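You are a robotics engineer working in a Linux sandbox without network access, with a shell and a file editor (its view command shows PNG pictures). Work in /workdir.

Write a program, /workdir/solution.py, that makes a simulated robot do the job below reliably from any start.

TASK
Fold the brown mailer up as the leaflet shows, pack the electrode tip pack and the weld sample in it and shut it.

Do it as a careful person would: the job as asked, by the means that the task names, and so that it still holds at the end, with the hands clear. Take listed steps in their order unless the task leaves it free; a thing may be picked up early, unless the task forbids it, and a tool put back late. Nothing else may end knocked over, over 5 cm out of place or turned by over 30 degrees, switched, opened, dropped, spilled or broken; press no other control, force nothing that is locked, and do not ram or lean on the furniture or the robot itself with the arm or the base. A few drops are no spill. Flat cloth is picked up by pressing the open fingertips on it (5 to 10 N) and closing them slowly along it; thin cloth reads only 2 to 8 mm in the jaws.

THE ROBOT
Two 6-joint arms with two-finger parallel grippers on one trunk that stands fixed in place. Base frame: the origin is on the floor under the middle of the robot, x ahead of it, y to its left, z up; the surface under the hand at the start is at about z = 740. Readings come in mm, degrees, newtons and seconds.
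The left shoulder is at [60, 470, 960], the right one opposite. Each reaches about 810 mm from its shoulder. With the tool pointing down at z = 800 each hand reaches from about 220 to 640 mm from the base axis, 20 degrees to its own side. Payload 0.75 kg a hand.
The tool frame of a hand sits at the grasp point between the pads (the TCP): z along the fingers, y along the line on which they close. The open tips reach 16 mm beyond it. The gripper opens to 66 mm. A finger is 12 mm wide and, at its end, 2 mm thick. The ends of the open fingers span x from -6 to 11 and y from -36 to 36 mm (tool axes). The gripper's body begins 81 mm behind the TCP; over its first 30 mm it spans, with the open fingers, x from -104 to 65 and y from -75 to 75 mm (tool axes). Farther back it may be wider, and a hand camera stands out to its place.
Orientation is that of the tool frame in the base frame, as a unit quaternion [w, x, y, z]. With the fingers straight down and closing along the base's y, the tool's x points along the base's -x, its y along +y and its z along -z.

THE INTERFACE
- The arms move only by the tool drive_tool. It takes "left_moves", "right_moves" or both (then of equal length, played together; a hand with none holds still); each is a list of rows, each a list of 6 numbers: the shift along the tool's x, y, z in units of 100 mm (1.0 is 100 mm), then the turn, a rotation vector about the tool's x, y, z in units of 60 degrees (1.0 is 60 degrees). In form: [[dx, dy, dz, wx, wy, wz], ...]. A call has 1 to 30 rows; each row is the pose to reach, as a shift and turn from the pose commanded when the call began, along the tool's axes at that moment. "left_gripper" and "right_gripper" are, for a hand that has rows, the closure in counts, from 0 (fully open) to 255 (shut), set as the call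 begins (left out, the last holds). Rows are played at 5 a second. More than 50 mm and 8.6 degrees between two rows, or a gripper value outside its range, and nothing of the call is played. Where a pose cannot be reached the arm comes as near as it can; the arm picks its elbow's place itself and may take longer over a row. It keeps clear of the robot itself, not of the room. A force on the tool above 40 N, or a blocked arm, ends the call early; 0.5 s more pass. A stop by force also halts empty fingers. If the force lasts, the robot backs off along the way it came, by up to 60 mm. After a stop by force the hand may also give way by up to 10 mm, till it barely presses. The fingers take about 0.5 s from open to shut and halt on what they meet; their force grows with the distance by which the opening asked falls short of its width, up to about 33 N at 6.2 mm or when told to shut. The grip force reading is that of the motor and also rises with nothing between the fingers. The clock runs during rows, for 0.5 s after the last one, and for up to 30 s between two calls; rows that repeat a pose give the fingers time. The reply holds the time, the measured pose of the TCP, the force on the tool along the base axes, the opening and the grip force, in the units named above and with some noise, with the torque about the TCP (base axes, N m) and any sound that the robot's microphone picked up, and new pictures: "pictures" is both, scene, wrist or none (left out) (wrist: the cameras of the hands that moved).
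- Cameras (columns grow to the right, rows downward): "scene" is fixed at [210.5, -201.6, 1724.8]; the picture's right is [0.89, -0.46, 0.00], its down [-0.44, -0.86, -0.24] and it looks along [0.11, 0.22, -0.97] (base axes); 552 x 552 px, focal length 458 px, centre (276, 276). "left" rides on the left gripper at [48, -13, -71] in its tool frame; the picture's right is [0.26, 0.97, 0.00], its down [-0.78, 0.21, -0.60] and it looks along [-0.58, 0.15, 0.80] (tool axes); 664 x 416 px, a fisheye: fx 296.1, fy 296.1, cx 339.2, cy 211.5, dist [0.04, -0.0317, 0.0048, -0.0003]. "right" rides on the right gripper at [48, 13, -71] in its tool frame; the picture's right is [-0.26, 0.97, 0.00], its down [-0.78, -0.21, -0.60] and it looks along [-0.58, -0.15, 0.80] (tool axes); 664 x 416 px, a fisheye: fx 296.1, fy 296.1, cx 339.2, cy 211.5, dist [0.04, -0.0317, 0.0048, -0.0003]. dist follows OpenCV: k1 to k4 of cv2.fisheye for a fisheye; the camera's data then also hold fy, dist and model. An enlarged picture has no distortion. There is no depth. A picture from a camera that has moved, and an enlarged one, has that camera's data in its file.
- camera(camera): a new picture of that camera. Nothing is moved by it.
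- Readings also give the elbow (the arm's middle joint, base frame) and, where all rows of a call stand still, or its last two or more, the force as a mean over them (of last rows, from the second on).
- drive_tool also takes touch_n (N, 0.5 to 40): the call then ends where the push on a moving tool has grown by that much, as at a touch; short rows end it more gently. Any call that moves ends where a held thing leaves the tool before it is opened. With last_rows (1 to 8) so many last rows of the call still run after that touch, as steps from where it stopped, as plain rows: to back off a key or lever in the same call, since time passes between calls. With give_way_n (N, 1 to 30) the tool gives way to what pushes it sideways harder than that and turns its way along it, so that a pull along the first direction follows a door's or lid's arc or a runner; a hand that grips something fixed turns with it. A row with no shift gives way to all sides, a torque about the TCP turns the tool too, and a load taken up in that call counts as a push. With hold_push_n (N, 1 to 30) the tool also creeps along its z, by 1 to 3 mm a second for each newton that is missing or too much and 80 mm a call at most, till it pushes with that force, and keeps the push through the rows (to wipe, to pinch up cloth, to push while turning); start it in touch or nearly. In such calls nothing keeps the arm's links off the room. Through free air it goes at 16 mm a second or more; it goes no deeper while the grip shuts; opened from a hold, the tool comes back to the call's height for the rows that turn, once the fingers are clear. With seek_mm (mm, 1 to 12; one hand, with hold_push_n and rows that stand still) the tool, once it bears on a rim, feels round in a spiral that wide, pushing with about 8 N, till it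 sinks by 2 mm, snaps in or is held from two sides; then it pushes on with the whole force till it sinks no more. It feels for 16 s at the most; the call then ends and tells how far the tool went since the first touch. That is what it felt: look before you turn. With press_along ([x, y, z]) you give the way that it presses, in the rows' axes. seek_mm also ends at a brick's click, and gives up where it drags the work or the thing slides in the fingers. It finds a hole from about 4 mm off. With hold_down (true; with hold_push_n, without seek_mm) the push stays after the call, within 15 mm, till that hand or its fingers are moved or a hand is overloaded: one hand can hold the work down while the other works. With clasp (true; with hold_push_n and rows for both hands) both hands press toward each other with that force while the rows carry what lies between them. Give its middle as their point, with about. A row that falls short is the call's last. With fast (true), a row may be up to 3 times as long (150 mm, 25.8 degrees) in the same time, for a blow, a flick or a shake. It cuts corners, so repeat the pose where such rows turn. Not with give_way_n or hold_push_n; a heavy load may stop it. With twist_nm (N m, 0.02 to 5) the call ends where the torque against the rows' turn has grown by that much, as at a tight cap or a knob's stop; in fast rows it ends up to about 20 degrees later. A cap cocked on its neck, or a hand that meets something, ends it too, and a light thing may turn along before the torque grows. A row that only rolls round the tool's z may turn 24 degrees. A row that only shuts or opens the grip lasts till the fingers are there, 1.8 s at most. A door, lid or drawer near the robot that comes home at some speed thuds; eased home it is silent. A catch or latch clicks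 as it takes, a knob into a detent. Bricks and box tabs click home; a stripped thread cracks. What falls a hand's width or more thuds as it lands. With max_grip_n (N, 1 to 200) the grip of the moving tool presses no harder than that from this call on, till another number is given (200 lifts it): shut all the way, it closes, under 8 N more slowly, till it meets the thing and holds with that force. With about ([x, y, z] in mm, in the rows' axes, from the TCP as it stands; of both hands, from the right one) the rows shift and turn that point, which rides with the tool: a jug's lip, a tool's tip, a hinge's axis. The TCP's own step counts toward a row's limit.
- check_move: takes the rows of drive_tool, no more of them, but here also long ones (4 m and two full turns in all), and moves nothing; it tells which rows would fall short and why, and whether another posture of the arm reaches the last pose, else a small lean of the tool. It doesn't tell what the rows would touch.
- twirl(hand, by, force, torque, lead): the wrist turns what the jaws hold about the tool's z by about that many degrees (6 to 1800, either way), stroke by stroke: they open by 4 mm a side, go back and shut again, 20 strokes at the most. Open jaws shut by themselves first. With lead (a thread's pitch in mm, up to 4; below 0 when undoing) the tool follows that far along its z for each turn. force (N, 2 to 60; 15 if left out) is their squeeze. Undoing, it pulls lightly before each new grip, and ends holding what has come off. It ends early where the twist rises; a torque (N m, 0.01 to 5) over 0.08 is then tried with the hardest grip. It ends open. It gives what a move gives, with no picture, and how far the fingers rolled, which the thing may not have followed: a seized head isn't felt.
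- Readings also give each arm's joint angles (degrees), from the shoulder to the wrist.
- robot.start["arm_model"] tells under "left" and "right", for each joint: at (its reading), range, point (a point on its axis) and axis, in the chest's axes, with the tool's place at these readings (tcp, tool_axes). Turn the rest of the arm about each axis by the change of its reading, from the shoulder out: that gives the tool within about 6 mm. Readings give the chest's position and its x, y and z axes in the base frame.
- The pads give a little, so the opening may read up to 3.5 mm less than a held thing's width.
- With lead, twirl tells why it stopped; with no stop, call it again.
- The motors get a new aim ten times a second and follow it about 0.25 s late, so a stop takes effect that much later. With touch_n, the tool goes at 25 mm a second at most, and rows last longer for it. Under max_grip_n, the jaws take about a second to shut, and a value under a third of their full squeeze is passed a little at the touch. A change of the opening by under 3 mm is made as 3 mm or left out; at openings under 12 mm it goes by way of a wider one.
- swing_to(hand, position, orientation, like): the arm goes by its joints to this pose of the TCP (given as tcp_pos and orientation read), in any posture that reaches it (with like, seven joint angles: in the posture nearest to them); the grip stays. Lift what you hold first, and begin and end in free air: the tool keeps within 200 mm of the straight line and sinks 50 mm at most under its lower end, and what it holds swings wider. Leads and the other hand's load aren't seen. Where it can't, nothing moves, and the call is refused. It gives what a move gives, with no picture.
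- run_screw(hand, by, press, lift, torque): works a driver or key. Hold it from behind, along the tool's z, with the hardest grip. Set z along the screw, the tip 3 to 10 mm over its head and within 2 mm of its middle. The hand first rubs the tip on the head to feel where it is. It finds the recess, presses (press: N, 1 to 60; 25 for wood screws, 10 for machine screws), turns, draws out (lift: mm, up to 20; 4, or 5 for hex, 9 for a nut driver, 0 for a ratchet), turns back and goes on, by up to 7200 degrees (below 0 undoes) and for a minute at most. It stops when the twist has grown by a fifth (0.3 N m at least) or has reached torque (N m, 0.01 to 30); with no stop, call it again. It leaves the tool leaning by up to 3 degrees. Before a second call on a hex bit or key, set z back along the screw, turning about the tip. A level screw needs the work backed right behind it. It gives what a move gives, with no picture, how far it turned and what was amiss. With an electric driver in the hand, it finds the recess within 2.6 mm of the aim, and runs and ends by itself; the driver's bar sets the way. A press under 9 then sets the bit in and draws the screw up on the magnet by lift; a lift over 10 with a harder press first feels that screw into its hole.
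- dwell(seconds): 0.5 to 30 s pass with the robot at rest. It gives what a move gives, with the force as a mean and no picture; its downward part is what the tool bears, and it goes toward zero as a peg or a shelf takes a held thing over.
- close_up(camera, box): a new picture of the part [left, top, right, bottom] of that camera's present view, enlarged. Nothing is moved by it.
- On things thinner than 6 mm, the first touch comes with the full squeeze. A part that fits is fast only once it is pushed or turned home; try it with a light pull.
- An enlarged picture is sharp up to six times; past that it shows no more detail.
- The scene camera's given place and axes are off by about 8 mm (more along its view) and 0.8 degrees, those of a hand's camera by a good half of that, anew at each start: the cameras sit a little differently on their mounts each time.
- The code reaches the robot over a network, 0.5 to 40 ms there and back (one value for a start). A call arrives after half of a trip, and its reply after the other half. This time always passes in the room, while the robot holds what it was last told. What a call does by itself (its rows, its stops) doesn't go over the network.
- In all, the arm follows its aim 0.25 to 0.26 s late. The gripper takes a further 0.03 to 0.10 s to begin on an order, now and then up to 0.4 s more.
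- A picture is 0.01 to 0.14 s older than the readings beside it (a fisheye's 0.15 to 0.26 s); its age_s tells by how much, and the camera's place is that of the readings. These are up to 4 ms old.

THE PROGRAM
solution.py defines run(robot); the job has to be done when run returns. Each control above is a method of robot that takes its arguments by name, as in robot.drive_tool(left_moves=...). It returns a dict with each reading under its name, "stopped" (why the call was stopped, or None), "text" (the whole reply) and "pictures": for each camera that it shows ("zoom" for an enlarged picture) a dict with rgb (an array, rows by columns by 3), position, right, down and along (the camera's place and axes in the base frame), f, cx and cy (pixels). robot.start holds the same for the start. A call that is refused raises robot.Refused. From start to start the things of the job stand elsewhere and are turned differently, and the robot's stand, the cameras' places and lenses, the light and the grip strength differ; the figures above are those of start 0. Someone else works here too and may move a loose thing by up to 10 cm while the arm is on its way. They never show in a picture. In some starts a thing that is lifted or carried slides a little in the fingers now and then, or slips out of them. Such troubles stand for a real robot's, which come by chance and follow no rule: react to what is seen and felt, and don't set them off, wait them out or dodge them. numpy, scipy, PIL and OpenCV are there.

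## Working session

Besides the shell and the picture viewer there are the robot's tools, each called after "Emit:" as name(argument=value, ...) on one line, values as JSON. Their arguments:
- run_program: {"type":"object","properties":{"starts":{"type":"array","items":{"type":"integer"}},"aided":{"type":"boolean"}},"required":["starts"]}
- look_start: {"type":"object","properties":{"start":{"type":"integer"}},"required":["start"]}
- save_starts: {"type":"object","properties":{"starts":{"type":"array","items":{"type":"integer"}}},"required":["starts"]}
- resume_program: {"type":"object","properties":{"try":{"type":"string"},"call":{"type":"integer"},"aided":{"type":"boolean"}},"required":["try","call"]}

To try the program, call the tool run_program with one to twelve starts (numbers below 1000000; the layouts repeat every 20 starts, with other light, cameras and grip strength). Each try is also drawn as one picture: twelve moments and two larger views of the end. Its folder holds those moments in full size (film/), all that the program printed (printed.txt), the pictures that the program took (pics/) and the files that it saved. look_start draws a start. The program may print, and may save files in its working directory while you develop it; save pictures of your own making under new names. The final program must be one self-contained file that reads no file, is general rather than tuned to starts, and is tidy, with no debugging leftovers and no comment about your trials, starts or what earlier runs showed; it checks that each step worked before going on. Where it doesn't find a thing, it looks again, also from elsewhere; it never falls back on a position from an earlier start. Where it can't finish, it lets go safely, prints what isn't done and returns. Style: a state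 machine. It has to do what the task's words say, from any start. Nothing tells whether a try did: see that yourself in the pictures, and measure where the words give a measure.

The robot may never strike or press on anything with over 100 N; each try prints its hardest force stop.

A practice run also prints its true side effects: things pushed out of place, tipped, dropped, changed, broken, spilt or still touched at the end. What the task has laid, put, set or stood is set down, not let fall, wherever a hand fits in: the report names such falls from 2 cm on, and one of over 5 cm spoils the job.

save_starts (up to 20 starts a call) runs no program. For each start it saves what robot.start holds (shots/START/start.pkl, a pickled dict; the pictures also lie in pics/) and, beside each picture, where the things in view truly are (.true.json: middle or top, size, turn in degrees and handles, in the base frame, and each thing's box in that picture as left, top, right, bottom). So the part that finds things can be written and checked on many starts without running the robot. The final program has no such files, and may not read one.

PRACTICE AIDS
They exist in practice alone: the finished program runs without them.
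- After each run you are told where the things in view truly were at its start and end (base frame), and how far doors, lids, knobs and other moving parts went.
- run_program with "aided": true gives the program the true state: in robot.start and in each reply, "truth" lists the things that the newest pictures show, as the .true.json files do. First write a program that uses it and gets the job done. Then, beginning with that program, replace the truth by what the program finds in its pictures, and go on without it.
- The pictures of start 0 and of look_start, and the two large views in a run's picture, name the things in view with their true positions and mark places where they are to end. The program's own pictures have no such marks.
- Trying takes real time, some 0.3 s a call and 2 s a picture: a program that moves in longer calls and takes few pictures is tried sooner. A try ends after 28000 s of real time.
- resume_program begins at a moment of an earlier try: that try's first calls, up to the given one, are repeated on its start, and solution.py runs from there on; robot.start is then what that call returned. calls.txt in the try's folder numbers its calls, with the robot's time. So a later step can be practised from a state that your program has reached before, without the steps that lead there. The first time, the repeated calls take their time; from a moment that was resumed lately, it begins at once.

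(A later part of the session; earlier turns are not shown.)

Emit:
run_program(starts=[52,73,54,55,56,57,58,59,65,70,71,66], aided=true)

```text
start 52: the program ran to its end; ended at 861 s after 540 calls; force stops 0; side effects: none; picture: runs/077_start52/film.png
truly, at the start (base frame, mm): brown mailer middle [414.0, -108.0, 741.0], turned -29.0 degrees; electrode tip pack middle [336.0, -269.0, 748.0], turned 140.0 degrees; brown mailer inside top [416.0, -105.0, 743.0], turned -29.0 degrees; weld sample middle [520.0, 236.0, 748.0], turned 34.0 degrees; brown mailer front wall middle [378.0, -174.0, 741.0], turned to 0.0 degrees (shut 90.0, open 0.0); brown mailer left lid wing middle [405.0, 67.0, 741.0], turned to 0.0 degrees (shut 90.0, open 0.0); brown mailer left back ear middle [363.0, 5.0, 741.0], turned to 0.0 degrees (shut 90.0, open 0.0); brown mailer left front ear middle [291.0, -125.0, 741.0], turned to -0.0 degrees (shut 90.0, open 0.0); brown mailer right front ear middle [466.0, -222.0, 741.0], turned to -0.0 degrees (shut 90.0, open 0.0); brown mailer left wall top middle [288.0, -38.0, 741.0], turned to -0.0 degrees (shut 90.0, open 0.0); brown mailer left inner wall middle [260.0, -23.0, 741.0], turned to -0.0 degrees (shut 90.0, open 0.0); brown mailer left outer wall middle [316.0, -54.0, 741.0], turned to -0.0 degrees (shut 90.0, open 0.0); brown mailer lid middle [487.0, 22.0, 741.0], turned to -0.0 degrees (shut 90.0, open 0.0); brown mailer back wall middle [451.0, -42.0, 741.0], turned to -0.0 degrees (shut 90.0, open 0.0); brown mailer right outer wall middle [513.0, -163.0, 741.0], turned to -0.0 degrees (shut 90.0, open 0.0); brown mailer tuck flap middle [521.0, 84.0, 741.0], turned to -0.0 degrees (shut 90.0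, open 0.0)
truly, at the end (base frame, mm): brown mailer middle [375.0, 0.0, 741.0], turned -89.0 degrees; brown mailer right wall top middle [377.0, -80.0, 800.0], turned to 80.5 degrees (shut 90.0, open 0.0); brown mailer left wall top middle [374.0, 80.0, 800.0], turned to 81.4 degrees (shut 90.0, open 0.0); brown mailer right outer wall middle [377.0, -84.0, 771.0], turned to 89.6 degrees (shut 90.0, open 0.0); brown mailer left outer wall middle [374.0, 83.0, 771.0], turned to 89.6 degrees (shut 90.0, open 0.0); brown mailer right inner wall middle [377.0, -76.0, 772.0], turned to 98.7 degrees (shut 90.0, open 0.0); brown mailer left inner wall middle [374.0, 76.0, 772.0], turned to 97.8 degrees (shut 90.0, open 0.0); brown mailer right lid wing middle [378.0, -70.0, 777.0], turned to 95.0 degrees (shut 90.0, open 0.0); brown mailer left lid wing middle [376.0, 71.0, 777.0], turned to 93.8 degrees (shut 90.0, open 0.0); brown mailer lid middle [376.0, 0.0, 797.0], turned to 91.5 degrees (shut 90.0, open 0.0); brown mailer front wall middle [329.0, -1.0, 770.0], turned to 89.3 degrees (shut 90.0, open 0.0); brown mailer tuck flap middle [332.0, -1.0, 770.0], turned to 88.0 degrees (shut 90.0, open 0.0); brown mailer back wall middle [421.0, 1.0, 771.0], turned to 91.2 degrees (shut 90.0, open 0.0)
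truly, parts that move: brown mailer front wall turns from 90 (shut) to 0 (open) degrees: 0 at the start, 0 to 140.9 on the way, 89.3 at the end; brown mailer left lid wing turns from 90 (shut) to 0 (open) degrees: 0 at the start, 0 to 172 on the way, 93.8 at the end; brown mailer left back ear turns from 90 (shut) to 0 (open) degrees: 0 at the start, -30.9 to 172 on the way, 89.9 at the end; brown mailer left front ear turns from 90 (shut) to 0 (open) degrees: -0 at the start, -12.7 to 172 on the way, 89.9 at the end; brown mailer right front ear turns from 90 (shut) to 0 (open) degrees: -0 at the start, -12.7 to 172 on the way, 89.4 at the end; brown mailer left wall top turns from 90 (shut) to 0 (open) degrees: -0 at the start, -1.3 to 99.1 on the way, 81.4 at the end; brown mailer left inner wall turns from 90 (shut) to 0 (open) degrees: -0 at the start, -0.5 to 109.8 on the way, 97.8 at the end; brown mailer left outer wall turns from 90 (shut) to 0 (open) degrees: -0 at the start, -0 to 90.6 on the way, 89.6 at the end
calibrate the cameras
put the weld sample aside
put the electrode tip pack aside
see the mailer
turn the blank sideways
see the mailer
raise the front wall
see the mailer
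raise the back wall
see the mailer
turn the front to the robot
see the mailer
fold the left ears
see the mailer
fold the right ears
see the mailer
lock the right side wall
see the mailer
lock the left side wall
see the mailer
fold the left wing
see the mailer
fold the right wing
see the mailer
fold the tuck flap
see the mailer
pack the electrode tip pack
see the mailer
pack the weld sample
see the mailer
shut the lid
see the mailer
done: the mailer is folded, packed and shut
runs:

start 73: the program ran to its end; ended at 844 s after 539 calls; force stops 0; side effects: none; picture: runs/077_start73/film.png
truly, at the start (base frame, mm): brown mailer middle [366.0, 210.0, 741.0], turned -146.0 degrees; electrode tip pack middle [414.0, -87.0, 748.0], turned -7.0 degrees; brown mailer inside top [368.0, 207.0, 743.0], turned -146.0 degrees; weld sample middle [418.0, 428.0, 748.0], turned -150.0 degrees; brown mailer right back ear middle [324.0, 93.0, 741.0], turned to 0.0 degrees (shut 90.0, open 0.0); brown mailer right lid wing middle [372.0, 35.0, 741.0], turned to 0.0 degrees (shut 90.0, open 0.0); brown mailer right inner wall middle [220.0, 111.0, 741.0], turned to -0.0 degrees (shut 90.0, open 0.0); brown mailer right wall top middle [246.0, 129.0, 741.0], turned to -0.0 degrees (shut 90.0, open 0.0); brown mailer right outer wall middle [272.0, 147.0, 741.0], turned to -0.0 degrees (shut 90.0, open 0.0); brown mailer back wall middle [408.0, 148.0, 741.0], turned to -0.0 degrees (shut 90.0, open 0.0); brown mailer left front ear middle [407.0, 327.0, 741.0], turned to -0.0 degrees (shut 90.0, open 0.0); brown mailer lid middle [449.0, 86.0, 741.0], turned to -0.0 degrees (shut 90.0, open 0.0); brown mailer right front ear middle [241.0, 215.0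, 741.0], turned to -0.0 degrees (shut 90.0, open 0.0); brown mailer tuck flap middle [489.0, 28.0, 741.0], turned to -0.0 degrees (shut 90.0, open 0.0); brown mailer left wall top middle [486.0, 291.0, 741.0], turned to -0.0 degrees (shut 90.0, open 0.0); brown mailer left inner wall middle [512.0, 309.0, 741.0], turned to -0.0 degrees (shut 90.0, open 0.0)
truly, at the end (base frame, mm): brown mailer right wall top middle [383.0, -82.0, 800.0], turned to 79.1 degrees (shut 90.0, open 0.0); brown mailer left wall top middle [376.0, 78.0, 800.0], turned to 80.6 degrees (shut 90.0, open 0.0); brown mailer right outer wall middle [383.0, -85.0, 771.0], turned to 89.6 degrees (shut 90.0, open 0.0); brown mailer right inner wall middle [383.0, -78.0, 773.0], turned to 100.1 degrees (shut 90.0, open 0.0); brown mailer left outer wall middle [376.0, 81.0, 771.0], turned to 89.6 degrees (shut 90.0, open 0.0); brown mailer right lid wing middle [384.0, -72.0, 777.0], turned to 94.2 degrees (shut 90.0, open 0.0); brown mailer left inner wall middle [376.0, 74.0, 772.0], turned to 98.6 degrees (shut 90.0, open 0.0); brown mailer left lid wing middle [378.0, 68.0, 777.0], turned to 95.0 degrees (shut 90.0, open 0.0); brown mailer lid middle [380.0, -2.0, 797.0], turned to 91.5 degrees (shut 90.0, open 0.0); brown mailer front wall middle [333.0, -4.0, 770.0], turned to 89.2 degrees (shut 90.0, open 0.0); brown mailer tuck flap middle [336.0, -4.0, 770.0], turned to 88.0 degrees (shut 90.0, open 0.0); brown mailer back wall middle [425.0, 0.0, 771.0], turned to 91.2 degrees (shut 90.0, open 0.0)
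truly, parts that move: brown mailer right back ear turns from 90 (shut) to 0 (open) degrees: 0 at the start, -27.8 to 172 on the way, 89.4 at the end; brown mailer right lid wing turns from 90 (shut) to 0 (open) degrees: 0 at the start, 0 to 172 on the way, 94.2 at the end; brown mailer right inner wall turns from 90 (shut) to 0 (open) degrees: -0 at the start, -0.5 to 111.4 on the way, 100.1 at the end; brown mailer right wall top turns from 90 (shut) to 0 (open) degrees: -0 at the start, -1.1 to 91 on the way, 79.1 at the end; brown mailer right outer wall turns from 90 (shut) to 0 (open) degrees: -0 at the start, -0.1 to 90.6 on the way, 89.6 at the end; brown mailer back wall turns from 90 (shut) to 0 (open) degrees: -0 at the start, -0 to 148.2 on the way, 91.2 at the end; brown mailer left front ear turns from 90 (shut) to 0 (open) degrees: -0 at the start, -5.4 to 172 on the way, 89.4 at the end; brown mailer lid turns from 90 (shut) to 0 (open) degrees: -0 at the start, -72.7 to 91.5 on the way, 91.5 at the end
calibrate the cameras
put the weld sample aside
put the electrode tip pack aside
see the mailer
turn the blank sideways
see the mailer
raise the front wall
see the mailer
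raise the back wall
see the mailer
turn the front to the robot
see the mailer
fold the left ears
see the mailer
fold the right ears
see the mailer
lock the right side wall
see the mailer
lock the left side wall
see the mailer
fold the left wing
see the mailer
fold the right wing
see the mailer
fold the tuck flap
see the mailer
pack the electrode tip pack
see the mailer
pack the weld sample
see the mailer
shut the lid
see the mailer
done: the mailer is folded, packed and shut
runs:

start 54: the program ran to its end; ended at 842 s after 537 calls; force stops 0; side effects: none; picture: runs/077_start54/film.png
truly, at the start (base frame, mm): brown mailer middle [361.0, -31.0, 741.0], turned -25.0 degrees; electrode tip pack middle [344.0, -313.0, 748.0], turned -14.0 degrees; brown mailer inside top [362.0, -27.0, 743.0], turned -25.0 degrees; weld sample middle [493.0, 258.0, 748.0], turned -154.0 degrees; brown mailer left back ear middle [300.0, 78.0, 741.0], turned to 0.0 degrees (shut 90.0, open 0.0); brown mailer left lid wing middle [338.0, 143.0, 741.0], turned to 0.0 degrees (shut 90.0, open 0.0); brown mailer back wall middle [392.0, 38.0, 741.0], turned to -0.0 degrees (shut 90.0, open 0.0); brown mailer lid middle [423.0, 105.0, 741.0], turned to -0.0 degrees (shut 90.0, open 0.0); brown mailer left outer wall middle [258.0, 16.0, 741.0], turned to -0.0 degrees (shut 90.0, open 0.0); brown mailer left wall top middle [229.0, 29.0, 741.0], turned to -0.0 degrees (shut 90.0, open 0.0); brown mailer tuck flap middle [452.0, 169.0, 741.0], turned to -0.0 degrees (shut 90.0, open 0.0); brown mailer left inner wall middle [200.0, 42.0, 741.0], turned to -0.0 degrees (shut 90.0, open 0.0); brown mailer right back ear middle [482.0, -5.0, 741.0], turned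 to 0.0 degrees (shut 90.0, open 0.0); brown mailer right lid wing middle [507.0, 66.0, 741.0], turned to 0.0 degrees (shut 90.0, open 0.0); brown mailer left front ear middle [239.0, -57.0, 741.0], turned to -0.0 degrees (shut 90.0, open 0.0); brown mailer front wall middle [329.0, -99.0, 741.0], turned to 0.0 degrees (shut 90.0, open 0.0)
truly, at the end (base frame, mm): brown mailer left wall top middle [380.0, 86.0, 800.0], turned to 83.3 degrees (shut 90.0, open 0.0); brown mailer right wall top middle [380.0, -74.0, 800.0], turned to 80.2 degrees (shut 90.0, open 0.0); brown mailer left outer wall middle [380.0, 89.0, 771.0], turned to 89.5 degrees (shut 90.0, open 0.0); brown mailer left inner wall middle [380.0, 82.0, 772.0], turned to 96.0 degrees (shut 90.0, open 0.0); brown mailer right outer wall middle [380.0, -78.0, 771.0], turned to 89.6 degrees (shut 90.0, open 0.0); brown mailer left lid wing middle [382.0, 76.0, 777.0], turned to 95.3 degrees (shut 90.0, open 0.0); brown mailer right inner wall middle [380.0, -71.0, 772.0], turned to 98.9 degrees (shut 90.0, open 0.0); brown mailer right lid wing middle [382.0, -64.0, 777.0], turned to 96.1 degrees (shut 90.0, open 0.0); brown mailer lid middle [381.0, 6.0, 797.0], turned to 91.5 degrees (shut 90.0, open 0.0); brown mailer front wall middle [333.0, 6.0, 770.0], turned to 89.2 degrees (shut 90.0, open 0.0); brown mailer tuck flap middle [336.0, 6.0, 770.0], turned to 88.0 degrees (shut 90.0, open 0.0); brown mailer back wall middle [426.0, 6.0, 771.0], turned to 91.2 degrees (shut 90.0, open 0.0)
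truly, parts that move: brown mailer left back ear turns from 90 (shut) to 0 (open) degrees: 0 at the start, -32.3 to 172 on the way, 89.4 at the end; brown mailer left lid wing turns from 90 (shut) to 0 (open) degrees: 0 at the start, 0 to 172 on the way, 95.3 at the end; brown mailer back wall turns from 90 (shut) to 0 (open) degrees: -0 at the start, -0 to 149.3 on the way, 91.2 at the end; brown mailer lid turns from 90 (shut) to 0 (open) degrees: -0 at the start, -71.8 to 91.5 on the way, 91.5 at the end; brown mailer left outer wall turns from 90 (shut) to 0 (open) degrees: -0 at the start, -0 to 90.6 on the way, 89.5 at the end; brown mailer left wall top turns from 90 (shut) to 0 (open) degrees: -0 at the start, -1.3 to 99.2 on the way, 83.3 at the end; brown mailer tuck flap turns from 90 (shut) to 0 (open) degrees: -0 at the start, -0 to 109.8 on the way, 88 at the end; brown mailer left inner wall turns from 90 (shut) to 0 (open) degrees: -0 at the start, -0.5 to 109.4 on the way, 96 at the end
calibrate the cameras
put the weld sample aside
put the electrode tip pack aside
see the mailer
turn the blank sideways
see the mailer
raise the front wall
see the mailer
raise the back wall
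see the mailer
turn the front to the robot
see the mailer
fold the left ears
see the mailer
fold the right ears
see the mailer
lock the right side wall
see the mailer
lock the left side wall
see the mailer
fold the left wing
see the mailer
fold the right wing
see the mailer
fold the tuck flap
see the mailer
pack the electrode tip pack
see the mailer
pack the weld sample
see the mailer
shut the lid
see the mailer
done: the mailer is folded, packed and shut
runs:

start 55: the program ran to its end; ended at 861 s after 553 calls; force stops 0; side effects: none; picture: runs/077_start55/film.png
truly, at the start (base frame, mm): brown mailer middle [380.0, -81.0, 741.0], turned -122.0 degrees; electrode tip pack middle [370.0, -326.0, 748.0], turned 176.0 degrees; brown mailer inside top [384.0, -83.0, 743.0], turned -122.0 degrees; weld sample middle [338.0, 205.0, 748.0], turned 117.0 degrees; brown mailer right back ear middle [390.0, -205.0, 741.0], turned to 0.0 degrees (shut 90.0, open 0.0); brown mailer right lid wing middle [458.0, -238.0, 741.0], turned to 0.0 degrees (shut 90.0, open 0.0); brown mailer right wall top middle [304.0, -204.0, 741.0], turned to -0.0 degrees (shut 90.0, open 0.0); brown mailer right outer wall middle [321.0, -176.0, 741.0], turned to -0.0 degrees (shut 90.0, open 0.0); brown mailer right inner wall middle [287.0, -231.0, 741.0], turned to -0.0 degrees (shut 90.0, open 0.0); brown mailer back wall middle [445.0, -121.0, 741.0], turned to -0.0 degrees (shut 90.0, open 0.0); brown mailer lid middle [507.0, -159.0, 741.0], turned to -0.0 degrees (shut 90.0, open 0.0); brown mailer right front ear middle [265.0, -127.0, 741.0], turned to -0.0 degrees (shut 90.0, open 0.0); brown mailer tuck flap middle [567.0, -196.0, 741.0], turned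 to -0.0 degrees (shut 90.0, open 0.0); brown mailer front wall middle [316.0, -41.0, 741.0], turned to 0.0 degrees (shut 90.0, open 0.0); brown mailer left front ear middle [370.0, 43.0, 741.0], turned to -0.0 degrees (shut 90.0, open 0.0); brown mailer left lid wing middle [556.0, -80.0, 741.0], turned to 0.0 degrees (shut 90.0, open 0.0)
truly, at the end (base frame, mm): brown mailer right wall top middle [385.0, -80.0, 800.0], turned to 79.7 degrees (shut 90.0, open 0.0); brown mailer left wall top middle [382.0, 80.0, 800.0], turned to 81.8 degrees (shut 90.0, open 0.0); brown mailer right outer wall middle [385.0, -84.0, 771.0], turned to 89.6 degrees (shut 90.0, open 0.0); brown mailer left outer wall middle [382.0, 83.0, 771.0], turned to 89.6 degrees (shut 90.0, open 0.0); brown mailer right inner wall middle [385.0, -77.0, 773.0], turned to 99.5 degrees (shut 90.0, open 0.0); brown mailer left inner wall middle [383.0, 76.0, 772.0], turned to 97.4 degrees (shut 90.0, open 0.0); brown mailer left lid wing middle [384.0, 70.0, 777.0], turned to 94.1 degrees (shut 90.0, open 0.0); brown mailer lid middle [384.0, 0.0, 797.0], turned to 91.5 degrees (shut 90.0, open 0.0); brown mailer front wall middle [337.0, -1.0, 770.0], turned to 89.2 degrees (shut 90.0, open 0.0); brown mailer back wall middle [430.0, 0.0, 771.0], turned to 91.2 degrees (shut 90.0, open 0.0)
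truly, parts that move: brown mailer right back ear turns from 90 (shut) to 0 (open) degrees: 0 at the start, -29.8 to 172 on the way, 89.4 at the end; brown mailer right lid wing turns from 90 (shut) to 0 (open) degrees: 0 at the start, 0 to 172 on the way, 93.7 at the end; brown mailer right wall top turns from 90 (shut) to 0 (open) degrees: -0 at the start, -1.3 to 94.2 on the way, 79.7 at the end; brown mailer right outer wall turns from 90 (shut) to 0 (open) degrees: -0 at the start, -0 to 90.6 on the way, 89.6 at the end; brown mailer right inner wall turns from 90 (shut) to 0 (open) degrees: -0 at the start, -0.4 to 110.8 on the way, 99.5 at the end; brown mailer back wall turns from 90 (shut) to 0 (open) degrees: -0 at the start, -0 to 148.7 on the way, 91.2 at the end; brown mailer lid turns from 90 (shut) to 0 (open) degrees: -0 at the start, -72.5 to 91.5 on the way, 91.5 at the end; brown mailer right front ear turns from 90 (shut) to 0 (open) degrees: -0 at the start, -12.8 to 172 on the way, 89.4 at the end
calibrate the cameras
put the weld sample aside
put the electrode tip pack aside
see the mailer
turn the blank sideways
see the mailer
turn the blank sideways
see the mailer
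raise the front wall
see the mailer
raise the back wall
see the mailer
turn the front to the robot
see the mailer
fold the left ears
see the mailer
fold the right ears
see the mailer
lock the right side wall
see the mailer
lock the left side wall
see the mailer
fold the left wing
see the mailer
fold the right wing
see the mailer
fold the tuck flap
see the mailer
pack the electrode tip pack
see the mailer
pack the weld sample
see the mailer
shut the lid
see the mailer
done: the mailer is folded, packed and shut
runs: turn the blank sideways=2;

start 56: the program ran to its end; ended at 921 s after 578 calls; force stops 1, the hardest at 40 N; side effects: none; picture: runs/077_start56/film.png
truly, at the start (base frame, mm): brown mailer middle [330.0, 90.0, 741.0], turned -170.0 degrees; electrode tip pack middle [297.0, -230.0, 748.0], turned -178.0 degrees; brown mailer inside top [330.0, 86.0, 743.0], turned -170.0 degrees; weld sample middle [362.0, 414.0, 748.0], turned 175.0 degrees; brown mailer lid middle [356.0, -58.0, 741.0], turned to -0.0 degrees (shut 90.0, open 0.0); brown mailer tuck flap middle [368.0, -127.0, 741.0], turned to -0.0 degrees (shut 90.0, open 0.0); brown mailer back wall middle [343.0, 15.0, 741.0], turned to -0.0 degrees (shut 90.0, open 0.0); brown mailer right lid wing middle [264.0, -73.0, 741.0], turned to 0.0 degrees (shut 90.0, open 0.0); brown mailer left lid wing middle [447.0, -41.0, 741.0], turned to 0.0 degrees (shut 90.0, open 0.0); brown mailer right back ear middle [244.0, -1.0, 741.0], turned to 0.0 degrees (shut 90.0, open 0.0); brown mailer left back ear middle [441.0, 34.0, 741.0], turned to 0.0 degrees (shut 90.0, open 0.0); brown mailer right outer wall middle [219.0, 70.0, 741.0], turned to -0.0 degrees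 (shut 90.0, open 0.0); brown mailer left front ear middle [415.0, 180.0, 741.0], turned to -0.0 degrees (shut 90.0, open 0.0); brown mailer left outer wall middle [440.0, 109.0, 741.0], turned to -0.0 degrees (shut 90.0, open 0.0); brown mailer front wall middle [317.0, 164.0, 741.0], turned to 0.0 degrees (shut 90.0, open 0.0); brown mailer right wall top middle [187.0, 65.0, 741.0], turned to -0.0 degrees (shut 90.0, open 0.0)
truly, at the end (base frame, mm): brown mailer left wall top middle [383.0, 82.0, 800.0], turned to 81.4 degrees (shut 90.0, open 0.0); brown mailer right wall top middle [383.0, -78.0, 800.0], turned to 78.0 degrees (shut 90.0, open 0.0); brown mailer left outer wall middle [383.0, 85.0, 771.0], turned to 89.6 degrees (shut 90.0, open 0.0); brown mailer right outer wall middle [383.0, -82.0, 771.0], turned to 89.6 degrees (shut 90.0, open 0.0); brown mailer left inner wall middle [383.0, 78.0, 772.0], turned to 97.8 degrees (shut 90.0, open 0.0); brown mailer right inner wall middle [383.0, -75.0, 773.0], turned to 101.1 degrees (shut 90.0, open 0.0); brown mailer left lid wing middle [384.0, 73.0, 777.0], turned to 92.9 degrees (shut 90.0, open 0.0); brown mailer lid middle [383.0, 2.0, 797.0], turned to 91.5 degrees (shut 90.0, open 0.0); brown mailer tuck flap middle [339.0, 2.0, 770.0], turned to 88.0 degrees (shut 90.0, open 0.0); brown mailer front wall middle [336.0, 2.0, 770.0], turned to 89.3 degrees (shut 90.0, open 0.0); brown mailer back wall middle [429.0, 2.0, 771.0], turned to 91.2 degrees (shut 90.0, open 0.0)
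truly, parts that move: brown mailer lid turns from 90 (shut) to 0 (open) degrees: -0 at the start, -73.3 to 91.5 on the way, 91.5 at the end; brown mailer tuck flap turns from 90 (shut) to 0 (open) degrees: -0 at the start, -0 to 113.7 on the way, 88 at the end; brown mailer back wall turns from 90 (shut) to 0 (open) degrees: -0 at the start, -0 to 148.3 on the way, 91.2 at the end; brown mailer right lid wing turns from 90 (shut) to 0 (open) degrees: 0 at the start, 0 to 172 on the way, 95.4 at the end; brown mailer left lid wing turns from 90 (shut) to 0 (open) degrees: 0 at the start, 0 to 172 on the way, 92.9 at the end; brown mailer right back ear turns from 90 (shut) to 0 (open) degrees: 0 at the start, -28 to 172 on the way, 89.4 at the end; brown mailer left back ear turns from 90 (shut) to 0 (open) degrees: 0 at the start, -28 to 172 on the way, 89.6 at the end; brown mailer right outer wall turns from 90 (shut) to 0 (open) degrees: -0 at the start, -0 to 90.6 on the way, 89.6 at the end
calibrate the cameras
put the weld sample aside
put the electrode tip pack aside
see the mailer
turn the blank sideways
see the mailer
raise the front wall
see the mailer
raise the back wall
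see the mailer
turn the front to the robot
see the mailer
fold the left ears
see the mailer
fold the right ears
see the mailer
lock the right side wall
trying to lock the right side wall: a move was cut short: stopped in row 2 (right hand): the force on the tool passed its limit at 40 N (the readings are from after the stop); the commanded pose is now the measured one
see the mailer
lock the right side wall
see the mailer
lock the left side wall
see the mailer
fold the left wing
see the mailer
fold the right wing
see the mailer
fold the tuck flap
see the mailer
pack the electrode tip pack
see the mailer
pack the weld sample
see the mailer
shut the lid
see the mailer
done: the mailer is folded, packed and shut
runs: lock the right side wall=2;

start 57: the program ran to its end; ended at 863 s after 539 calls; force stops 0; side effects: none; picture: runs/077_start57/film.png
truly, at the start (base frame, mm): brown mailer middle [346.0, -14.0, 741.0], turned 38.0 degrees; electrode tip pack middle [290.0, -347.0, 748.0], turned 172.0 degrees; brown mailer inside top [344.0, -11.0, 743.0], turned 38.0 degrees; weld sample middle [359.0, 239.0, 748.0], turned -53.0 degrees; brown mailer left front ear middle [314.0, -134.0, 741.0], turned to -0.0 degrees (shut 90.0, open 0.0); brown mailer left outer wall middle [258.0, -83.0, 741.0], turned to -0.0 degrees (shut 90.0, open 0.0); brown mailer front wall middle [393.0, -73.0, 741.0], turned to 0.0 degrees (shut 90.0, open 0.0); brown mailer left wall top middle [233.0, -103.0, 741.0], turned to -0.0 degrees (shut 90.0, open 0.0); brown mailer left inner wall middle [208.0, -123.0, 741.0], turned to -0.0 degrees (shut 90.0, open 0.0); brown mailer lid middle [254.0, 104.0, 741.0], turned to -0.0 degrees (shut 90.0,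 open 0.0); brown mailer back wall middle [300.0, 46.0, 741.0], turned to -0.0 degrees (shut 90.0, open 0.0); brown mailer left back ear middle [222.0, -18.0, 741.0], turned to 0.0 degrees (shut 90.0, open 0.0); brown mailer right lid wing middle [327.0, 161.0, 741.0], turned to 0.0 degrees (shut 90.0, open 0.0); brown mailer left lid wing middle [181.0, 46.0, 741.0], turned to 0.0 degrees (shut 90.0, open 0.0); brown mailer tuck flap middle [211.0, 159.0, 741.0], turned to -0.0 degrees (shut 90.0, open 0.0); brown mailer right back ear middle [379.0, 106.0, 741.0], turned to 0.0 degrees (shut 90.0, open 0.0)
truly, at the end (base frame, mm): brown mailer left wall top middle [377.0, 83.0, 800.0], turned to 81.3 degrees (shut 90.0, open 0.0); brown mailer right wall top middle [380.0, -77.0, 800.0], turned to 81.2 degrees (shut 90.0, open 0.0); brown mailer left outer wall middle [377.0, 86.0, 771.0], turned to 89.6 degrees (shut 90.0, open 0.0); brown mailer right outer wall middle [380.0, -81.0, 771.0], turned to 89.6 degrees (shut 90.0, open 0.0); brown mailer left inner wall middle [377.0, 79.0, 772.0], turned to 97.9 degrees (shut 90.0, open 0.0); brown mailer right inner wall middle [380.0, -74.0, 772.0], turned to 98.0 degrees (shut 90.0, open 0.0); brown mailer left lid wing middle [379.0, 73.0, 777.0], turned to 94.3 degrees (shut 90.0, open 0.0); brown mailer right lid wing middle [382.0, -68.0, 777.0], turned to 93.8 degrees (shut 90.0, open 0.0); brown mailer lid middle [379.0, 3.0, 797.0], turned to 91.5 degrees (shut 90.0, open 0.0); brown mailer front wall middle [332.0, 2.0, 770.0], turned to 89.2 degrees (shut 90.0, open 0.0); brown mailer tuck flap middle [335.0, 2.0, 770.0], turned to 88.0 degrees (shut 90.0, open 0.0); brown mailer back wall middle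 [425.0, 4.0, 771.0], turned to 91.2 degrees (shut 90.0, open 0.0)
truly, parts that move: brown mailer left front ear turns from 90 (shut) to 0 (open) degrees: -0 at the start, -12 to 172 on the way, 89.5 at the end; brown mailer left outer wall turns from 90 (shut) to 0 (open) degrees: -0 at the start, -0 to 90.6 on the way, 89.6 at the end; brown mailer front wall turns from 90 (shut) to 0 (open) degrees: 0 at the start, 0 to 140.5 on the way, 89.2 at the end; brown mailer left wall top turns from 90 (shut) to 0 (open) degrees: -0 at the start, -0.4 to 99.1 on the way, 81.3 at the end; brown mailer left inner wall turns from 90 (shut) to 0 (open) degrees: -0 at the start, -0.1 to 109.8 on the way, 97.9 at the end; brown mailer lid turns from 90 (shut) to 0 (open) degrees: -0 at the start, -71.7 to 91.5 on the way, 91.5 at the end; brown mailer back wall turns from 90 (shut) to 0 (open) degrees: -0 at the start, -0.1 to 148.2 on the way, 91.2 at the end; brown mailer left back ear turns from 90 (shut) to 0 (open) degrees: 0 at the start, -27.8 to 172 on the way, 89.6 at the end
calibrate the cameras
put the weld sample aside
put the electrode tip pack aside
see the mailer
turn the blank sideways
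see the mailer
raise the front wall
see the mailer
raise the back wall
see the mailer
turn the front to the robot
see the mailer
fold the left ears
see the mailer
fold the right ears
see the mailer
lock the right side wall
see the mailer
lock the left side wall
see the mailer
fold the left wing
see the mailer
fold the right wing
see the mailer
fold the tuck flap
see the mailer
pack the electrode tip pack
see the mailer
pack the weld sample
see the mailer
shut the lid
see the mailer
done: the mailer is folded, packed and shut
runs:

start 58: the program ran to its end; ended at 867 s after 553 calls; force stops 0; side effects: none; picture: runs/077_start58/film.png
truly, at the start (base frame, mm): brown mailer middle [366.0, 131.0, 741.0], turned -77.0 degrees; electrode tip pack middle [379.0, -223.0, 748.0], turned 161.0 degrees; brown mailer inside top [370.0, 132.0, 743.0], turned -77.0 degrees; weld sample middle [496.0, 354.0, 748.0], turned -111.0 degrees; brown mailer right wall top middle [399.0, -10.0, 741.0], turned to -0.0 degrees (shut 90.0, open 0.0); brown mailer right front ear middle [317.0, 16.0, 741.0], turned to -0.0 degrees (shut 90.0, open 0.0); brown mailer right inner wall middle [407.0, -41.0, 741.0], turned to -0.0 degrees (shut 90.0, open 0.0); brown mailer right outer wall middle [392.0, 21.0, 741.0], turned to -0.0 degrees (shut 90.0, open 0.0); brown mailer left inner wall middle [326.0, 302.0, 741.0], turned to -0.0 degrees (shut 90.0, open 0.0); brown mailer left wall top middle [333.0, 272.0, 741.0], turned to -0.0 degrees (shut 90.0, open 0.0); brown mailer left back ear middle [415.0, 245.0, 741.0], turned to 0.0 degrees (shut 90.0, open 0.0); brown mailer left outer wall middle [340.0, 240.0, 741.0], turned to -0.0 degrees (shut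 90.0, open 0.0); brown mailer right back ear middle [461.0, 50.0, 741.0], turned to 0.0 degrees (shut 90.0, open 0.0); brown mailer left lid wing middle [490.0, 255.0, 741.0], turned to 0.0 degrees (shut 90.0, open 0.0); brown mailer front wall middle [293.0, 114.0, 741.0], turned to 0.0 degrees (shut 90.0, open 0.0); brown mailer left front ear middle [271.0, 211.0, 741.0], turned to -0.0 degrees (shut 90.0, open 0.0)
truly, at the end (base frame, mm): brown mailer middle [374.0, 5.0, 741.0], turned -89.0 degrees; brown mailer left wall top middle [373.0, 85.0, 800.0], turned to 83.6 degrees (shut 90.0, open 0.0); brown mailer right wall top middle [375.0, -75.0, 800.0], turned to 80.0 degrees (shut 90.0, open 0.0); brown mailer left outer wall middle [373.0, 88.0, 771.0], turned to 89.6 degrees (shut 90.0, open 0.0); brown mailer left inner wall middle [373.0, 81.0, 772.0], turned to 95.7 degrees (shut 90.0, open 0.0); brown mailer left lid wing middle [375.0, 75.0, 777.0], turned to 94.2 degrees (shut 90.0, open 0.0); brown mailer right outer wall middle [375.0, -79.0, 771.0], turned to 89.6 degrees (shut 90.0, open 0.0); brown mailer right inner wall middle [375.0, -72.0, 772.0], turned to 99.2 degrees (shut 90.0, open 0.0); brown mailer right lid wing middle [376.0, -66.0, 777.0], turned to 93.9 degrees (shut 90.0, open 0.0); brown mailer lid middle [374.0, 5.0, 797.0], turned to 91.5 degrees (shut 90.0, open 0.0); brown mailer tuck flap middle [330.0, 4.0, 770.0], turned to 88.0 degrees (shut 90.0, open 0.0); brown mailer front wall middle [327.0, 4.0, 770.0], turned to 89.3 degrees (shut 90.0, open 0.0); brown mailer back wall middle [420.0, 5.0, 771.0], turned to 91.2 degrees (shut 90.0, open 0.0)
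truly, parts that move: brown mailer right wall top turns from 90 (shut) to 0 (open) degrees: -0 at the start, -0 to 94.8 on the way, 80 at the end; brown mailer right front ear turns from 90 (shut) to 0 (open) degrees: -0 at the start, -16.6 to 172 on the way, 89.4 at the end; brown mailer right inner wall turns from 90 (shut) to 0 (open) degrees: -0 at the start, -0 to 110 on the way, 99.2 at the end; brown mailer right outer wall turns from 90 (shut) to 0 (open) degrees: -0 at the start, -0.6 to 90.6 on the way, 89.6 at the end; brown mailer left inner wall turns from 90 (shut) to 0 (open) degrees: -0 at the start, -0.4 to 108.1 on the way, 95.7 at the end; brown mailer left wall top turns from 90 (shut) to 0 (open) degrees: -0 at the start, -0.8 to 99.2 on the way, 83.6 at the end; brown mailer left back ear turns from 90 (shut) to 0 (open) degrees: 0 at the start, -29.2 to 172 on the way, 89.7 at the end; brown mailer left outer wall turns from 90 (shut) to 0 (open) degrees: -0 at the start, -0 to 90.6 on the way, 89.6 at the end
calibrate the cameras
put the weld sample aside
put the electrode tip pack aside
see the mailer
turn the blank sideways
see the mailer
turn the blank sideways
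see the mailer
raise the front wall
see the mailer
raise the back wall
see the mailer
turn the front to the robot
see the mailer
fold the left ears
see the mailer
fold the right ears
see the mailer
lock the right side wall
see the mailer
lock the left side wall
see the mailer
fold the left wing
see the mailer
fold the right wing
see the mailer
fold the tuck flap
see the mailer
pack the electrode tip pack
see the mailer
pack the weld sample
see the mailer
shut the lid
see the mailer
done: the mailer is folded, packed and shut
runs: turn the blank sideways=2;

start 59: the program ran to its end; ended at 862 s after 555 calls; force stops 0; side effects: none; picture: runs/077_start59/film.png
truly, at the start (base frame, mm): brown mailer middle [380.0, 157.0, 741.0], turned -113.0 degrees; electrode tip pack middle [461.0, -301.0, 748.0], turned -13.0 degrees; brown mailer inside top [384.0, 156.0, 743.0], turned -113.0 degrees; weld sample middle [371.0, 424.0, 748.0], turned 120.0 degrees; brown mailer right inner wall middle [312.0, -5.0, 741.0], turned to -0.0 degrees (shut 90.0, open 0.0); brown mailer right wall top middle [324.0, 24.0, 741.0], turned to -0.0 degrees (shut 90.0, open 0.0); brown mailer right outer wall middle [337.0, 53.0, 741.0], turned to -0.0 degrees (shut 90.0, open 0.0); brown mailer right back ear middle [410.0, 36.0, 741.0], turned to 0.0 degrees (shut 90.0, open 0.0); brown mailer right lid wing middle [482.0, 14.0, 741.0], turned to 0.0 degrees (shut 90.0, open 0.0); brown mailer right front ear middle [274.0, 94.0, 741.0], turned to -0.0 degrees (shut 90.0, open 0.0); brown mailer left front ear middle [351.0, 278.0, 741.0], turned to -0.0 degrees (shut 90.0, open 0.0); brown mailer back wall middle [450.0, 128.0, 741.0], turned to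 -0.0 degrees (shut 90.0, open 0.0); brown mailer front wall middle [311.0, 186.0, 741.0], turned to 0.0 degrees (shut 90.0, open 0.0); brown mailer left outer wall middle [424.0, 261.0, 741.0], turned to -0.0 degrees (shut 90.0, open 0.0); brown mailer lid middle [518.0, 99.0, 741.0], turned to -0.0 degrees (shut 90.0, open 0.0); brown mailer left wall top middle [436.0, 291.0, 741.0], turned to -0.0 degrees (shut 90.0, open 0.0)
truly, at the end (base frame, mm): brown mailer right wall top middle [377.0, -81.0, 800.0], turned to 81.5 degrees (shut 90.0, open 0.0); brown mailer left wall top middle [380.0, 79.0, 800.0], turned to 83.9 degrees (shut 90.0, open 0.0); brown mailer right outer wall middle [377.0, -84.0, 771.0], turned to 89.6 degrees (shut 90.0, open 0.0); brown mailer left outer wall middle [380.0, 83.0, 771.0], turned to 89.6 degrees (shut 90.0, open 0.0); brown mailer right inner wall middle [377.0, -77.0, 772.0], turned to 97.7 degrees (shut 90.0, open 0.0); brown mailer left inner wall middle [380.0, 76.0, 772.0], turned to 95.4 degrees (shut 90.0, open 0.0); brown mailer right lid wing middle [379.0, -71.0, 777.0], turned to 94.2 degrees (shut 90.0, open 0.0); brown mailer left lid wing middle [381.0, 70.0, 777.0], turned to 93.9 degrees (shut 90.0, open 0.0); brown mailer lid middle [379.0, -1.0, 797.0], turned to 91.5 degrees (shut 90.0, open 0.0); brown mailer front wall middle [332.0, 0.0, 770.0], turned to 89.2 degrees (shut 90.0, open 0.0); brown mailer tuck flap middle [335.0, 0.0, 770.0], turned to 88.0 degrees (shut 90.0, open 0.0); brown mailer back wall middle [424.0, -1.0, 771.0], turned to 91.2 degrees (shut 90.0, open 0.0)
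truly, parts that move: brown mailer right inner wall turns from 90 (shut) to 0 (open) degrees: -0 at the start, -0.5 to 110.6 on the way, 97.7 at the end; brown mailer right wall top turns from 90 (shut) to 0 (open) degrees: -0 at the start, -0.3 to 93.9 on the way, 81.5 at the end; brown mailer right outer wall turns from 90 (shut) to 0 (open) degrees: -0 at the start, -1.9 to 90.6 on the way, 89.6 at the end; brown mailer right back ear turns from 90 (shut) to 0 (open) degrees: 0 at the start, -29.4 to 172 on the way, 89.4 at the end; brown mailer right lid wing turns from 90 (shut) to 0 (open) degrees: 0 at the start, 0 to 172 on the way, 94.2 at the end; brown mailer right front ear turns from 90 (shut) to 0 (open) degrees: -0 at the start, -10 to 172 on the way, 89.4 at the end; brown mailer left front ear turns from 90 (shut) to 0 (open) degrees: -0 at the start, -10 to 172 on the way, 89.9 at the end; brown mailer back wall turns from 90 (shut) to 0 (open) degrees: -0 at the start, -0 to 148.6 on the way, 91.2 at the end
calibrate the cameras
put the weld sample aside
put the electrode tip pack aside
see the mailer
turn the blank sideways
see the mailer
turn the blank sideways
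see the mailer
raise the front wall
see the mailer
raise the back wall
see the mailer
turn the front to the robot
see the mailer
fold the left ears
see the mailer
fold the right ears
see the mailer
lock the right side wall
see the mailer
lock the left side wall
see the mailer
fold the left wing
see the mailer
fold the right wing
see the mailer
fold the tuck flap
see the mailer
pack the electrode tip pack
see the mailer
pack the weld sample
see the mailer
shut the lid
see the mailer
done: the mailer is folded, packed and shut
runs: turn the blank sideways=2;

start 65: the program ran to its end; ended at 848 s after 541 calls; force stops 0; side effects: none; picture: runs/077_start65/film.png
truly, at the start (base frame, mm): brown mailer middle [295.0, 46.0, 741.0], turned 32.0 degrees; electrode tip pack middle [230.0, -263.0, 748.0], turned -20.0 degrees; brown mailer inside top [292.0, 49.0, 743.0], turned 32.0 degrees; weld sample middle [404.0, 325.0, 748.0], turned -52.0 degrees; brown mailer right back ear middle [341.0, 161.0, 741.0], turned to 0.0 degrees (shut 90.0, open 0.0); brown mailer right lid wing middle [295.0, 222.0, 741.0], turned to 0.0 degrees (shut 90.0, open 0.0); brown mailer right wall top middle [418.0, 122.0, 741.0], turned to -0.0 degrees (shut 90.0, open 0.0); brown mailer right inner wall middle [445.0, 139.0, 741.0], turned to -0.0 degrees (shut 90.0, open 0.0); brown mailer right outer wall middle [390.0, 105.0, 741.0], turned to -0.0 degrees (shut 90.0, open 0.0); brown mailer back wall middle [255.0, 110.0, 741.0], turned to -0.0 degrees (shut 90.0, open 0.0); brown mailer front wall middle [334.0, -18.0, 741.0], turned to 0.0 degrees (shut 90.0, open 0.0); brown mailer left front ear middle [248.0, -69.0, 741.0], turned to -0.0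 degrees (shut 90.0, open 0.0); brown mailer lid middle [216.0, 173.0, 741.0], turned to -0.0 degrees (shut 90.0, open 0.0); brown mailer right front ear middle [418.0, 36.0, 741.0], turned to -0.0 degrees (shut 90.0, open 0.0); brown mailer tuck flap middle [179.0, 233.0, 741.0], turned to -0.0 degrees (shut 90.0, open 0.0); brown mailer left outer wall middle [199.0, -13.0, 741.0], turned to -0.0 degrees (shut 90.0, open 0.0)
truly, at the end (base frame, mm): brown mailer left wall top middle [381.0, 82.0, 800.0], turned to 81.1 degrees (shut 90.0, open 0.0); brown mailer right wall top middle [378.0, -78.0, 800.0], turned to 82.7 degrees (shut 90.0, open 0.0); brown mailer left outer wall middle [381.0, 86.0, 771.0], turned to 89.6 degrees (shut 90.0, open 0.0); brown mailer left inner wall middle [381.0, 79.0, 772.0], turned to 98.1 degrees (shut 90.0, open 0.0); brown mailer right outer wall middle [378.0, -81.0, 771.0], turned to 89.6 degrees (shut 90.0, open 0.0); brown mailer left lid wing middle [382.0, 73.0, 777.0], turned to 94.0 degrees (shut 90.0, open 0.0); brown mailer right inner wall middle [378.0, -74.0, 772.0], turned to 96.5 degrees (shut 90.0, open 0.0); brown mailer right lid wing middle [380.0, -68.0, 777.0], turned to 93.8 degrees (shut 90.0, open 0.0); brown mailer lid middle [380.0, 2.0, 797.0], turned to 91.5 degrees (shut 90.0, open 0.0); brown mailer front wall middle [333.0, 3.0, 770.0], turned to 89.2 degrees (shut 90.0, open 0.0); brown mailer tuck flap middle [336.0, 3.0, 770.0], turned to 88.0 degrees (shut 90.0, open 0.0); brown mailer back wall middle [425.0, 1.0, 771.0], turned to 91.2 degrees (shut 90.0, open 0.0); leaflet middle [711.0, 100.0, 873.0], turned -93.0 degrees
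truly, parts that move: brown mailer right back ear turns from 90 (shut) to 0 (open) degrees: 0 at the start, -27.8 to 172 on the way, 89.4 at the end; brown mailer right lid wing turns from 90 (shut) to 0 (open) degrees: 0 at the start, 0 to 172 on the way, 93.8 at the end; brown mailer right wall top turns from 90 (shut) to 0 (open) degrees: -0 at the start, -0.2 to 92.4 on the way, 82.7 at the end; brown mailer right inner wall turns from 90 (shut) to 0 (open) degrees: -0 at the start, -0 to 110.6 on the way, 96.5 at the end; brown mailer right outer wall turns from 90 (shut) to 0 (open) degrees: -0 at the start, -1.7 to 90.6 on the way, 89.6 at the end; brown mailer back wall turns from 90 (shut) to 0 (open) degrees: -0 at the start, -0 to 148.2 on the way, 91.2 at the end; brown mailer front wall turns from 90 (shut) to 0 (open) degrees: 0 at the start, -0.1 to 138.8 on the way, 89.2 at the end; brown mailer left front ear turns from 90 (shut) to 0 (open) degrees: -0 at the start, -8.2 to 172 on the way, 89.4 at the end
calibrate the cameras
put the weld sample aside
put the electrode tip pack aside
see the mailer
turn the blank sideways
see the mailer
raise the front wall
see the mailer
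raise the back wall
see the mailer
turn the front to the robot
see the mailer
fold the left ears
see the mailer
fold the right ears
see the mailer
lock the right side wall
see the mailer
lock the left side wall
see the mailer
fold the left wing
see the mailer
fold the right wing
see the mailer
fold the tuck flap
see the mailer
pack the electrode tip pack
see the mailer
pack the weld sample
see the mailer
shut the lid
see the mailer
done: the mailer is folded, packed and shut
runs:

start 70: the program ran to its end; ended at 858 s after 540 calls; force stops 0; side effects: none; picture: runs/077_start70/film.png
truly, at the start (base frame, mm): brown mailer middle [340.0, -81.0, 741.0], turned -173.0 degrees; electrode tip pack middle [325.0, -380.0, 748.0], turned 165.0 degrees; brown mailer inside top [340.0, -85.0, 743.0], turned -173.0 degrees; weld sample middle [327.0, 191.0, 748.0], turned -128.0 degrees; brown mailer tuck flap middle [367.0, -299.0, 741.0], turned to -0.0 degrees (shut 90.0, open 0.0); brown mailer front wall middle [330.0, -6.0, 741.0], turned to 0.0 degrees (shut 90.0, open 0.0); brown mailer left lid wing middle [451.0, -217.0, 741.0], turned to 0.0 degrees (shut 90.0, open 0.0); brown mailer lid middle [359.0, -229.0, 741.0], turned to -0.0 degrees (shut 90.0, open 0.0); brown mailer left front ear middle [430.0, 5.0, 741.0], turned to -0.0 degrees (shut 90.0, open 0.0); brown mailer right front ear middle [231.0, -20.0, 741.0], turned to -0.0 degrees (shut 90.0, open 0.0); brown mailer right lid wing middle [266.0, -241.0, 741.0], turned to 0.0 degrees (shut 90.0, open 0.0); brown mailer left outer wall middle [451.0, -67.0, 741.0], turned to -0.0 degrees (shut 90.0, open 0.0); brown mailer back wall middle [349.0, -156.0, 741.0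], turned to -0.0 degrees (shut 90.0, open 0.0); brown mailer left back ear middle [448.0, -142.0, 741.0], turned to 0.0 degrees (shut 90.0, open 0.0); brown mailer left wall top middle [484.0, -63.0, 741.0], turned to -0.0 degrees (shut 90.0, open 0.0); brown mailer right outer wall middle [228.0, -95.0, 741.0], turned to -0.0 degrees (shut 90.0, open 0.0)
truly, at the end (base frame, mm): brown mailer left wall top middle [378.0, 88.0, 800.0], turned to 80.8 degrees (shut 90.0, open 0.0); brown mailer left outer wall middle [378.0, 91.0, 771.0], turned to 89.6 degrees (shut 90.0, open 0.0); brown mailer right wall top middle [382.0, -73.0, 800.0], turned to 79.7 degrees (shut 90.0, open 0.0); brown mailer left inner wall middle [378.0, 84.0, 772.0], turned to 98.4 degrees (shut 90.0, open 0.0); brown mailer left lid wing middle [380.0, 78.0, 777.0], turned to 95.2 degrees (shut 90.0, open 0.0); brown mailer right outer wall middle [382.0, -76.0, 771.0], turned to 89.6 degrees (shut 90.0, open 0.0); brown mailer right inner wall middle [381.0, -69.0, 773.0], turned to 99.5 degrees (shut 90.0, open 0.0); brown mailer right lid wing middle [383.0, -63.0, 777.0], turned to 94.2 degrees (shut 90.0, open 0.0); brown mailer lid middle [380.0, 7.0, 797.0], turned to 91.5 degrees (shut 90.0, open 0.0); brown mailer front wall middle [333.0, 6.0, 770.0], turned to 89.2 degrees (shut 90.0, open 0.0); brown mailer tuck flap middle [336.0, 7.0, 770.0], turned to 88.0 degrees (shut 90.0, open 0.0); brown mailer back wall middle [426.0, 8.0, 771.0], turned to 91.2 degrees (shut 90.0, open 0.0)
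truly, parts that move: brown mailer tuck flap turns from 90 (shut) to 0 (open) degrees: -0 at the start, -0 to 113.1 on the way, 88 at the end; brown mailer front wall turns from 90 (shut) to 0 (open) degrees: 0 at the start, 0 to 143.1 on the way, 89.2 at the end; brown mailer left lid wing turns from 90 (shut) to 0 (open) degrees: 0 at the start, -1.2 to 172 on the way, 95.2 at the end; brown mailer lid turns from 90 (shut) to 0 (open) degrees: -0 at the start, -71.1 to 91.5 on the way, 91.5 at the end; brown mailer left front ear turns from 90 (shut) to 0 (open) degrees: -0 at the start, -19 to 172 on the way, 89.4 at the end; brown mailer right front ear turns from 90 (shut) to 0 (open) degrees: -0 at the start, -19 to 172 on the way, 89.4 at the end; brown mailer right lid wing turns from 90 (shut) to 0 (open) degrees: 0 at the start, 0 to 172 on the way, 94.2 at the end; brown mailer left outer wall turns from 90 (shut) to 0 (open) degrees: -0 at the start, -0.8 to 90.6 on the way, 89.6 at the end
calibrate the cameras
put the weld sample aside
put the electrode tip pack aside
see the mailer
turn the blank sideways
see the mailer
raise the front wall
see the mailer
raise the back wall
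see the mailer
turn the front to the robot
see the mailer
fold the left ears
see the mailer
fold the right ears
see the mailer
lock the right side wall
see the mailer
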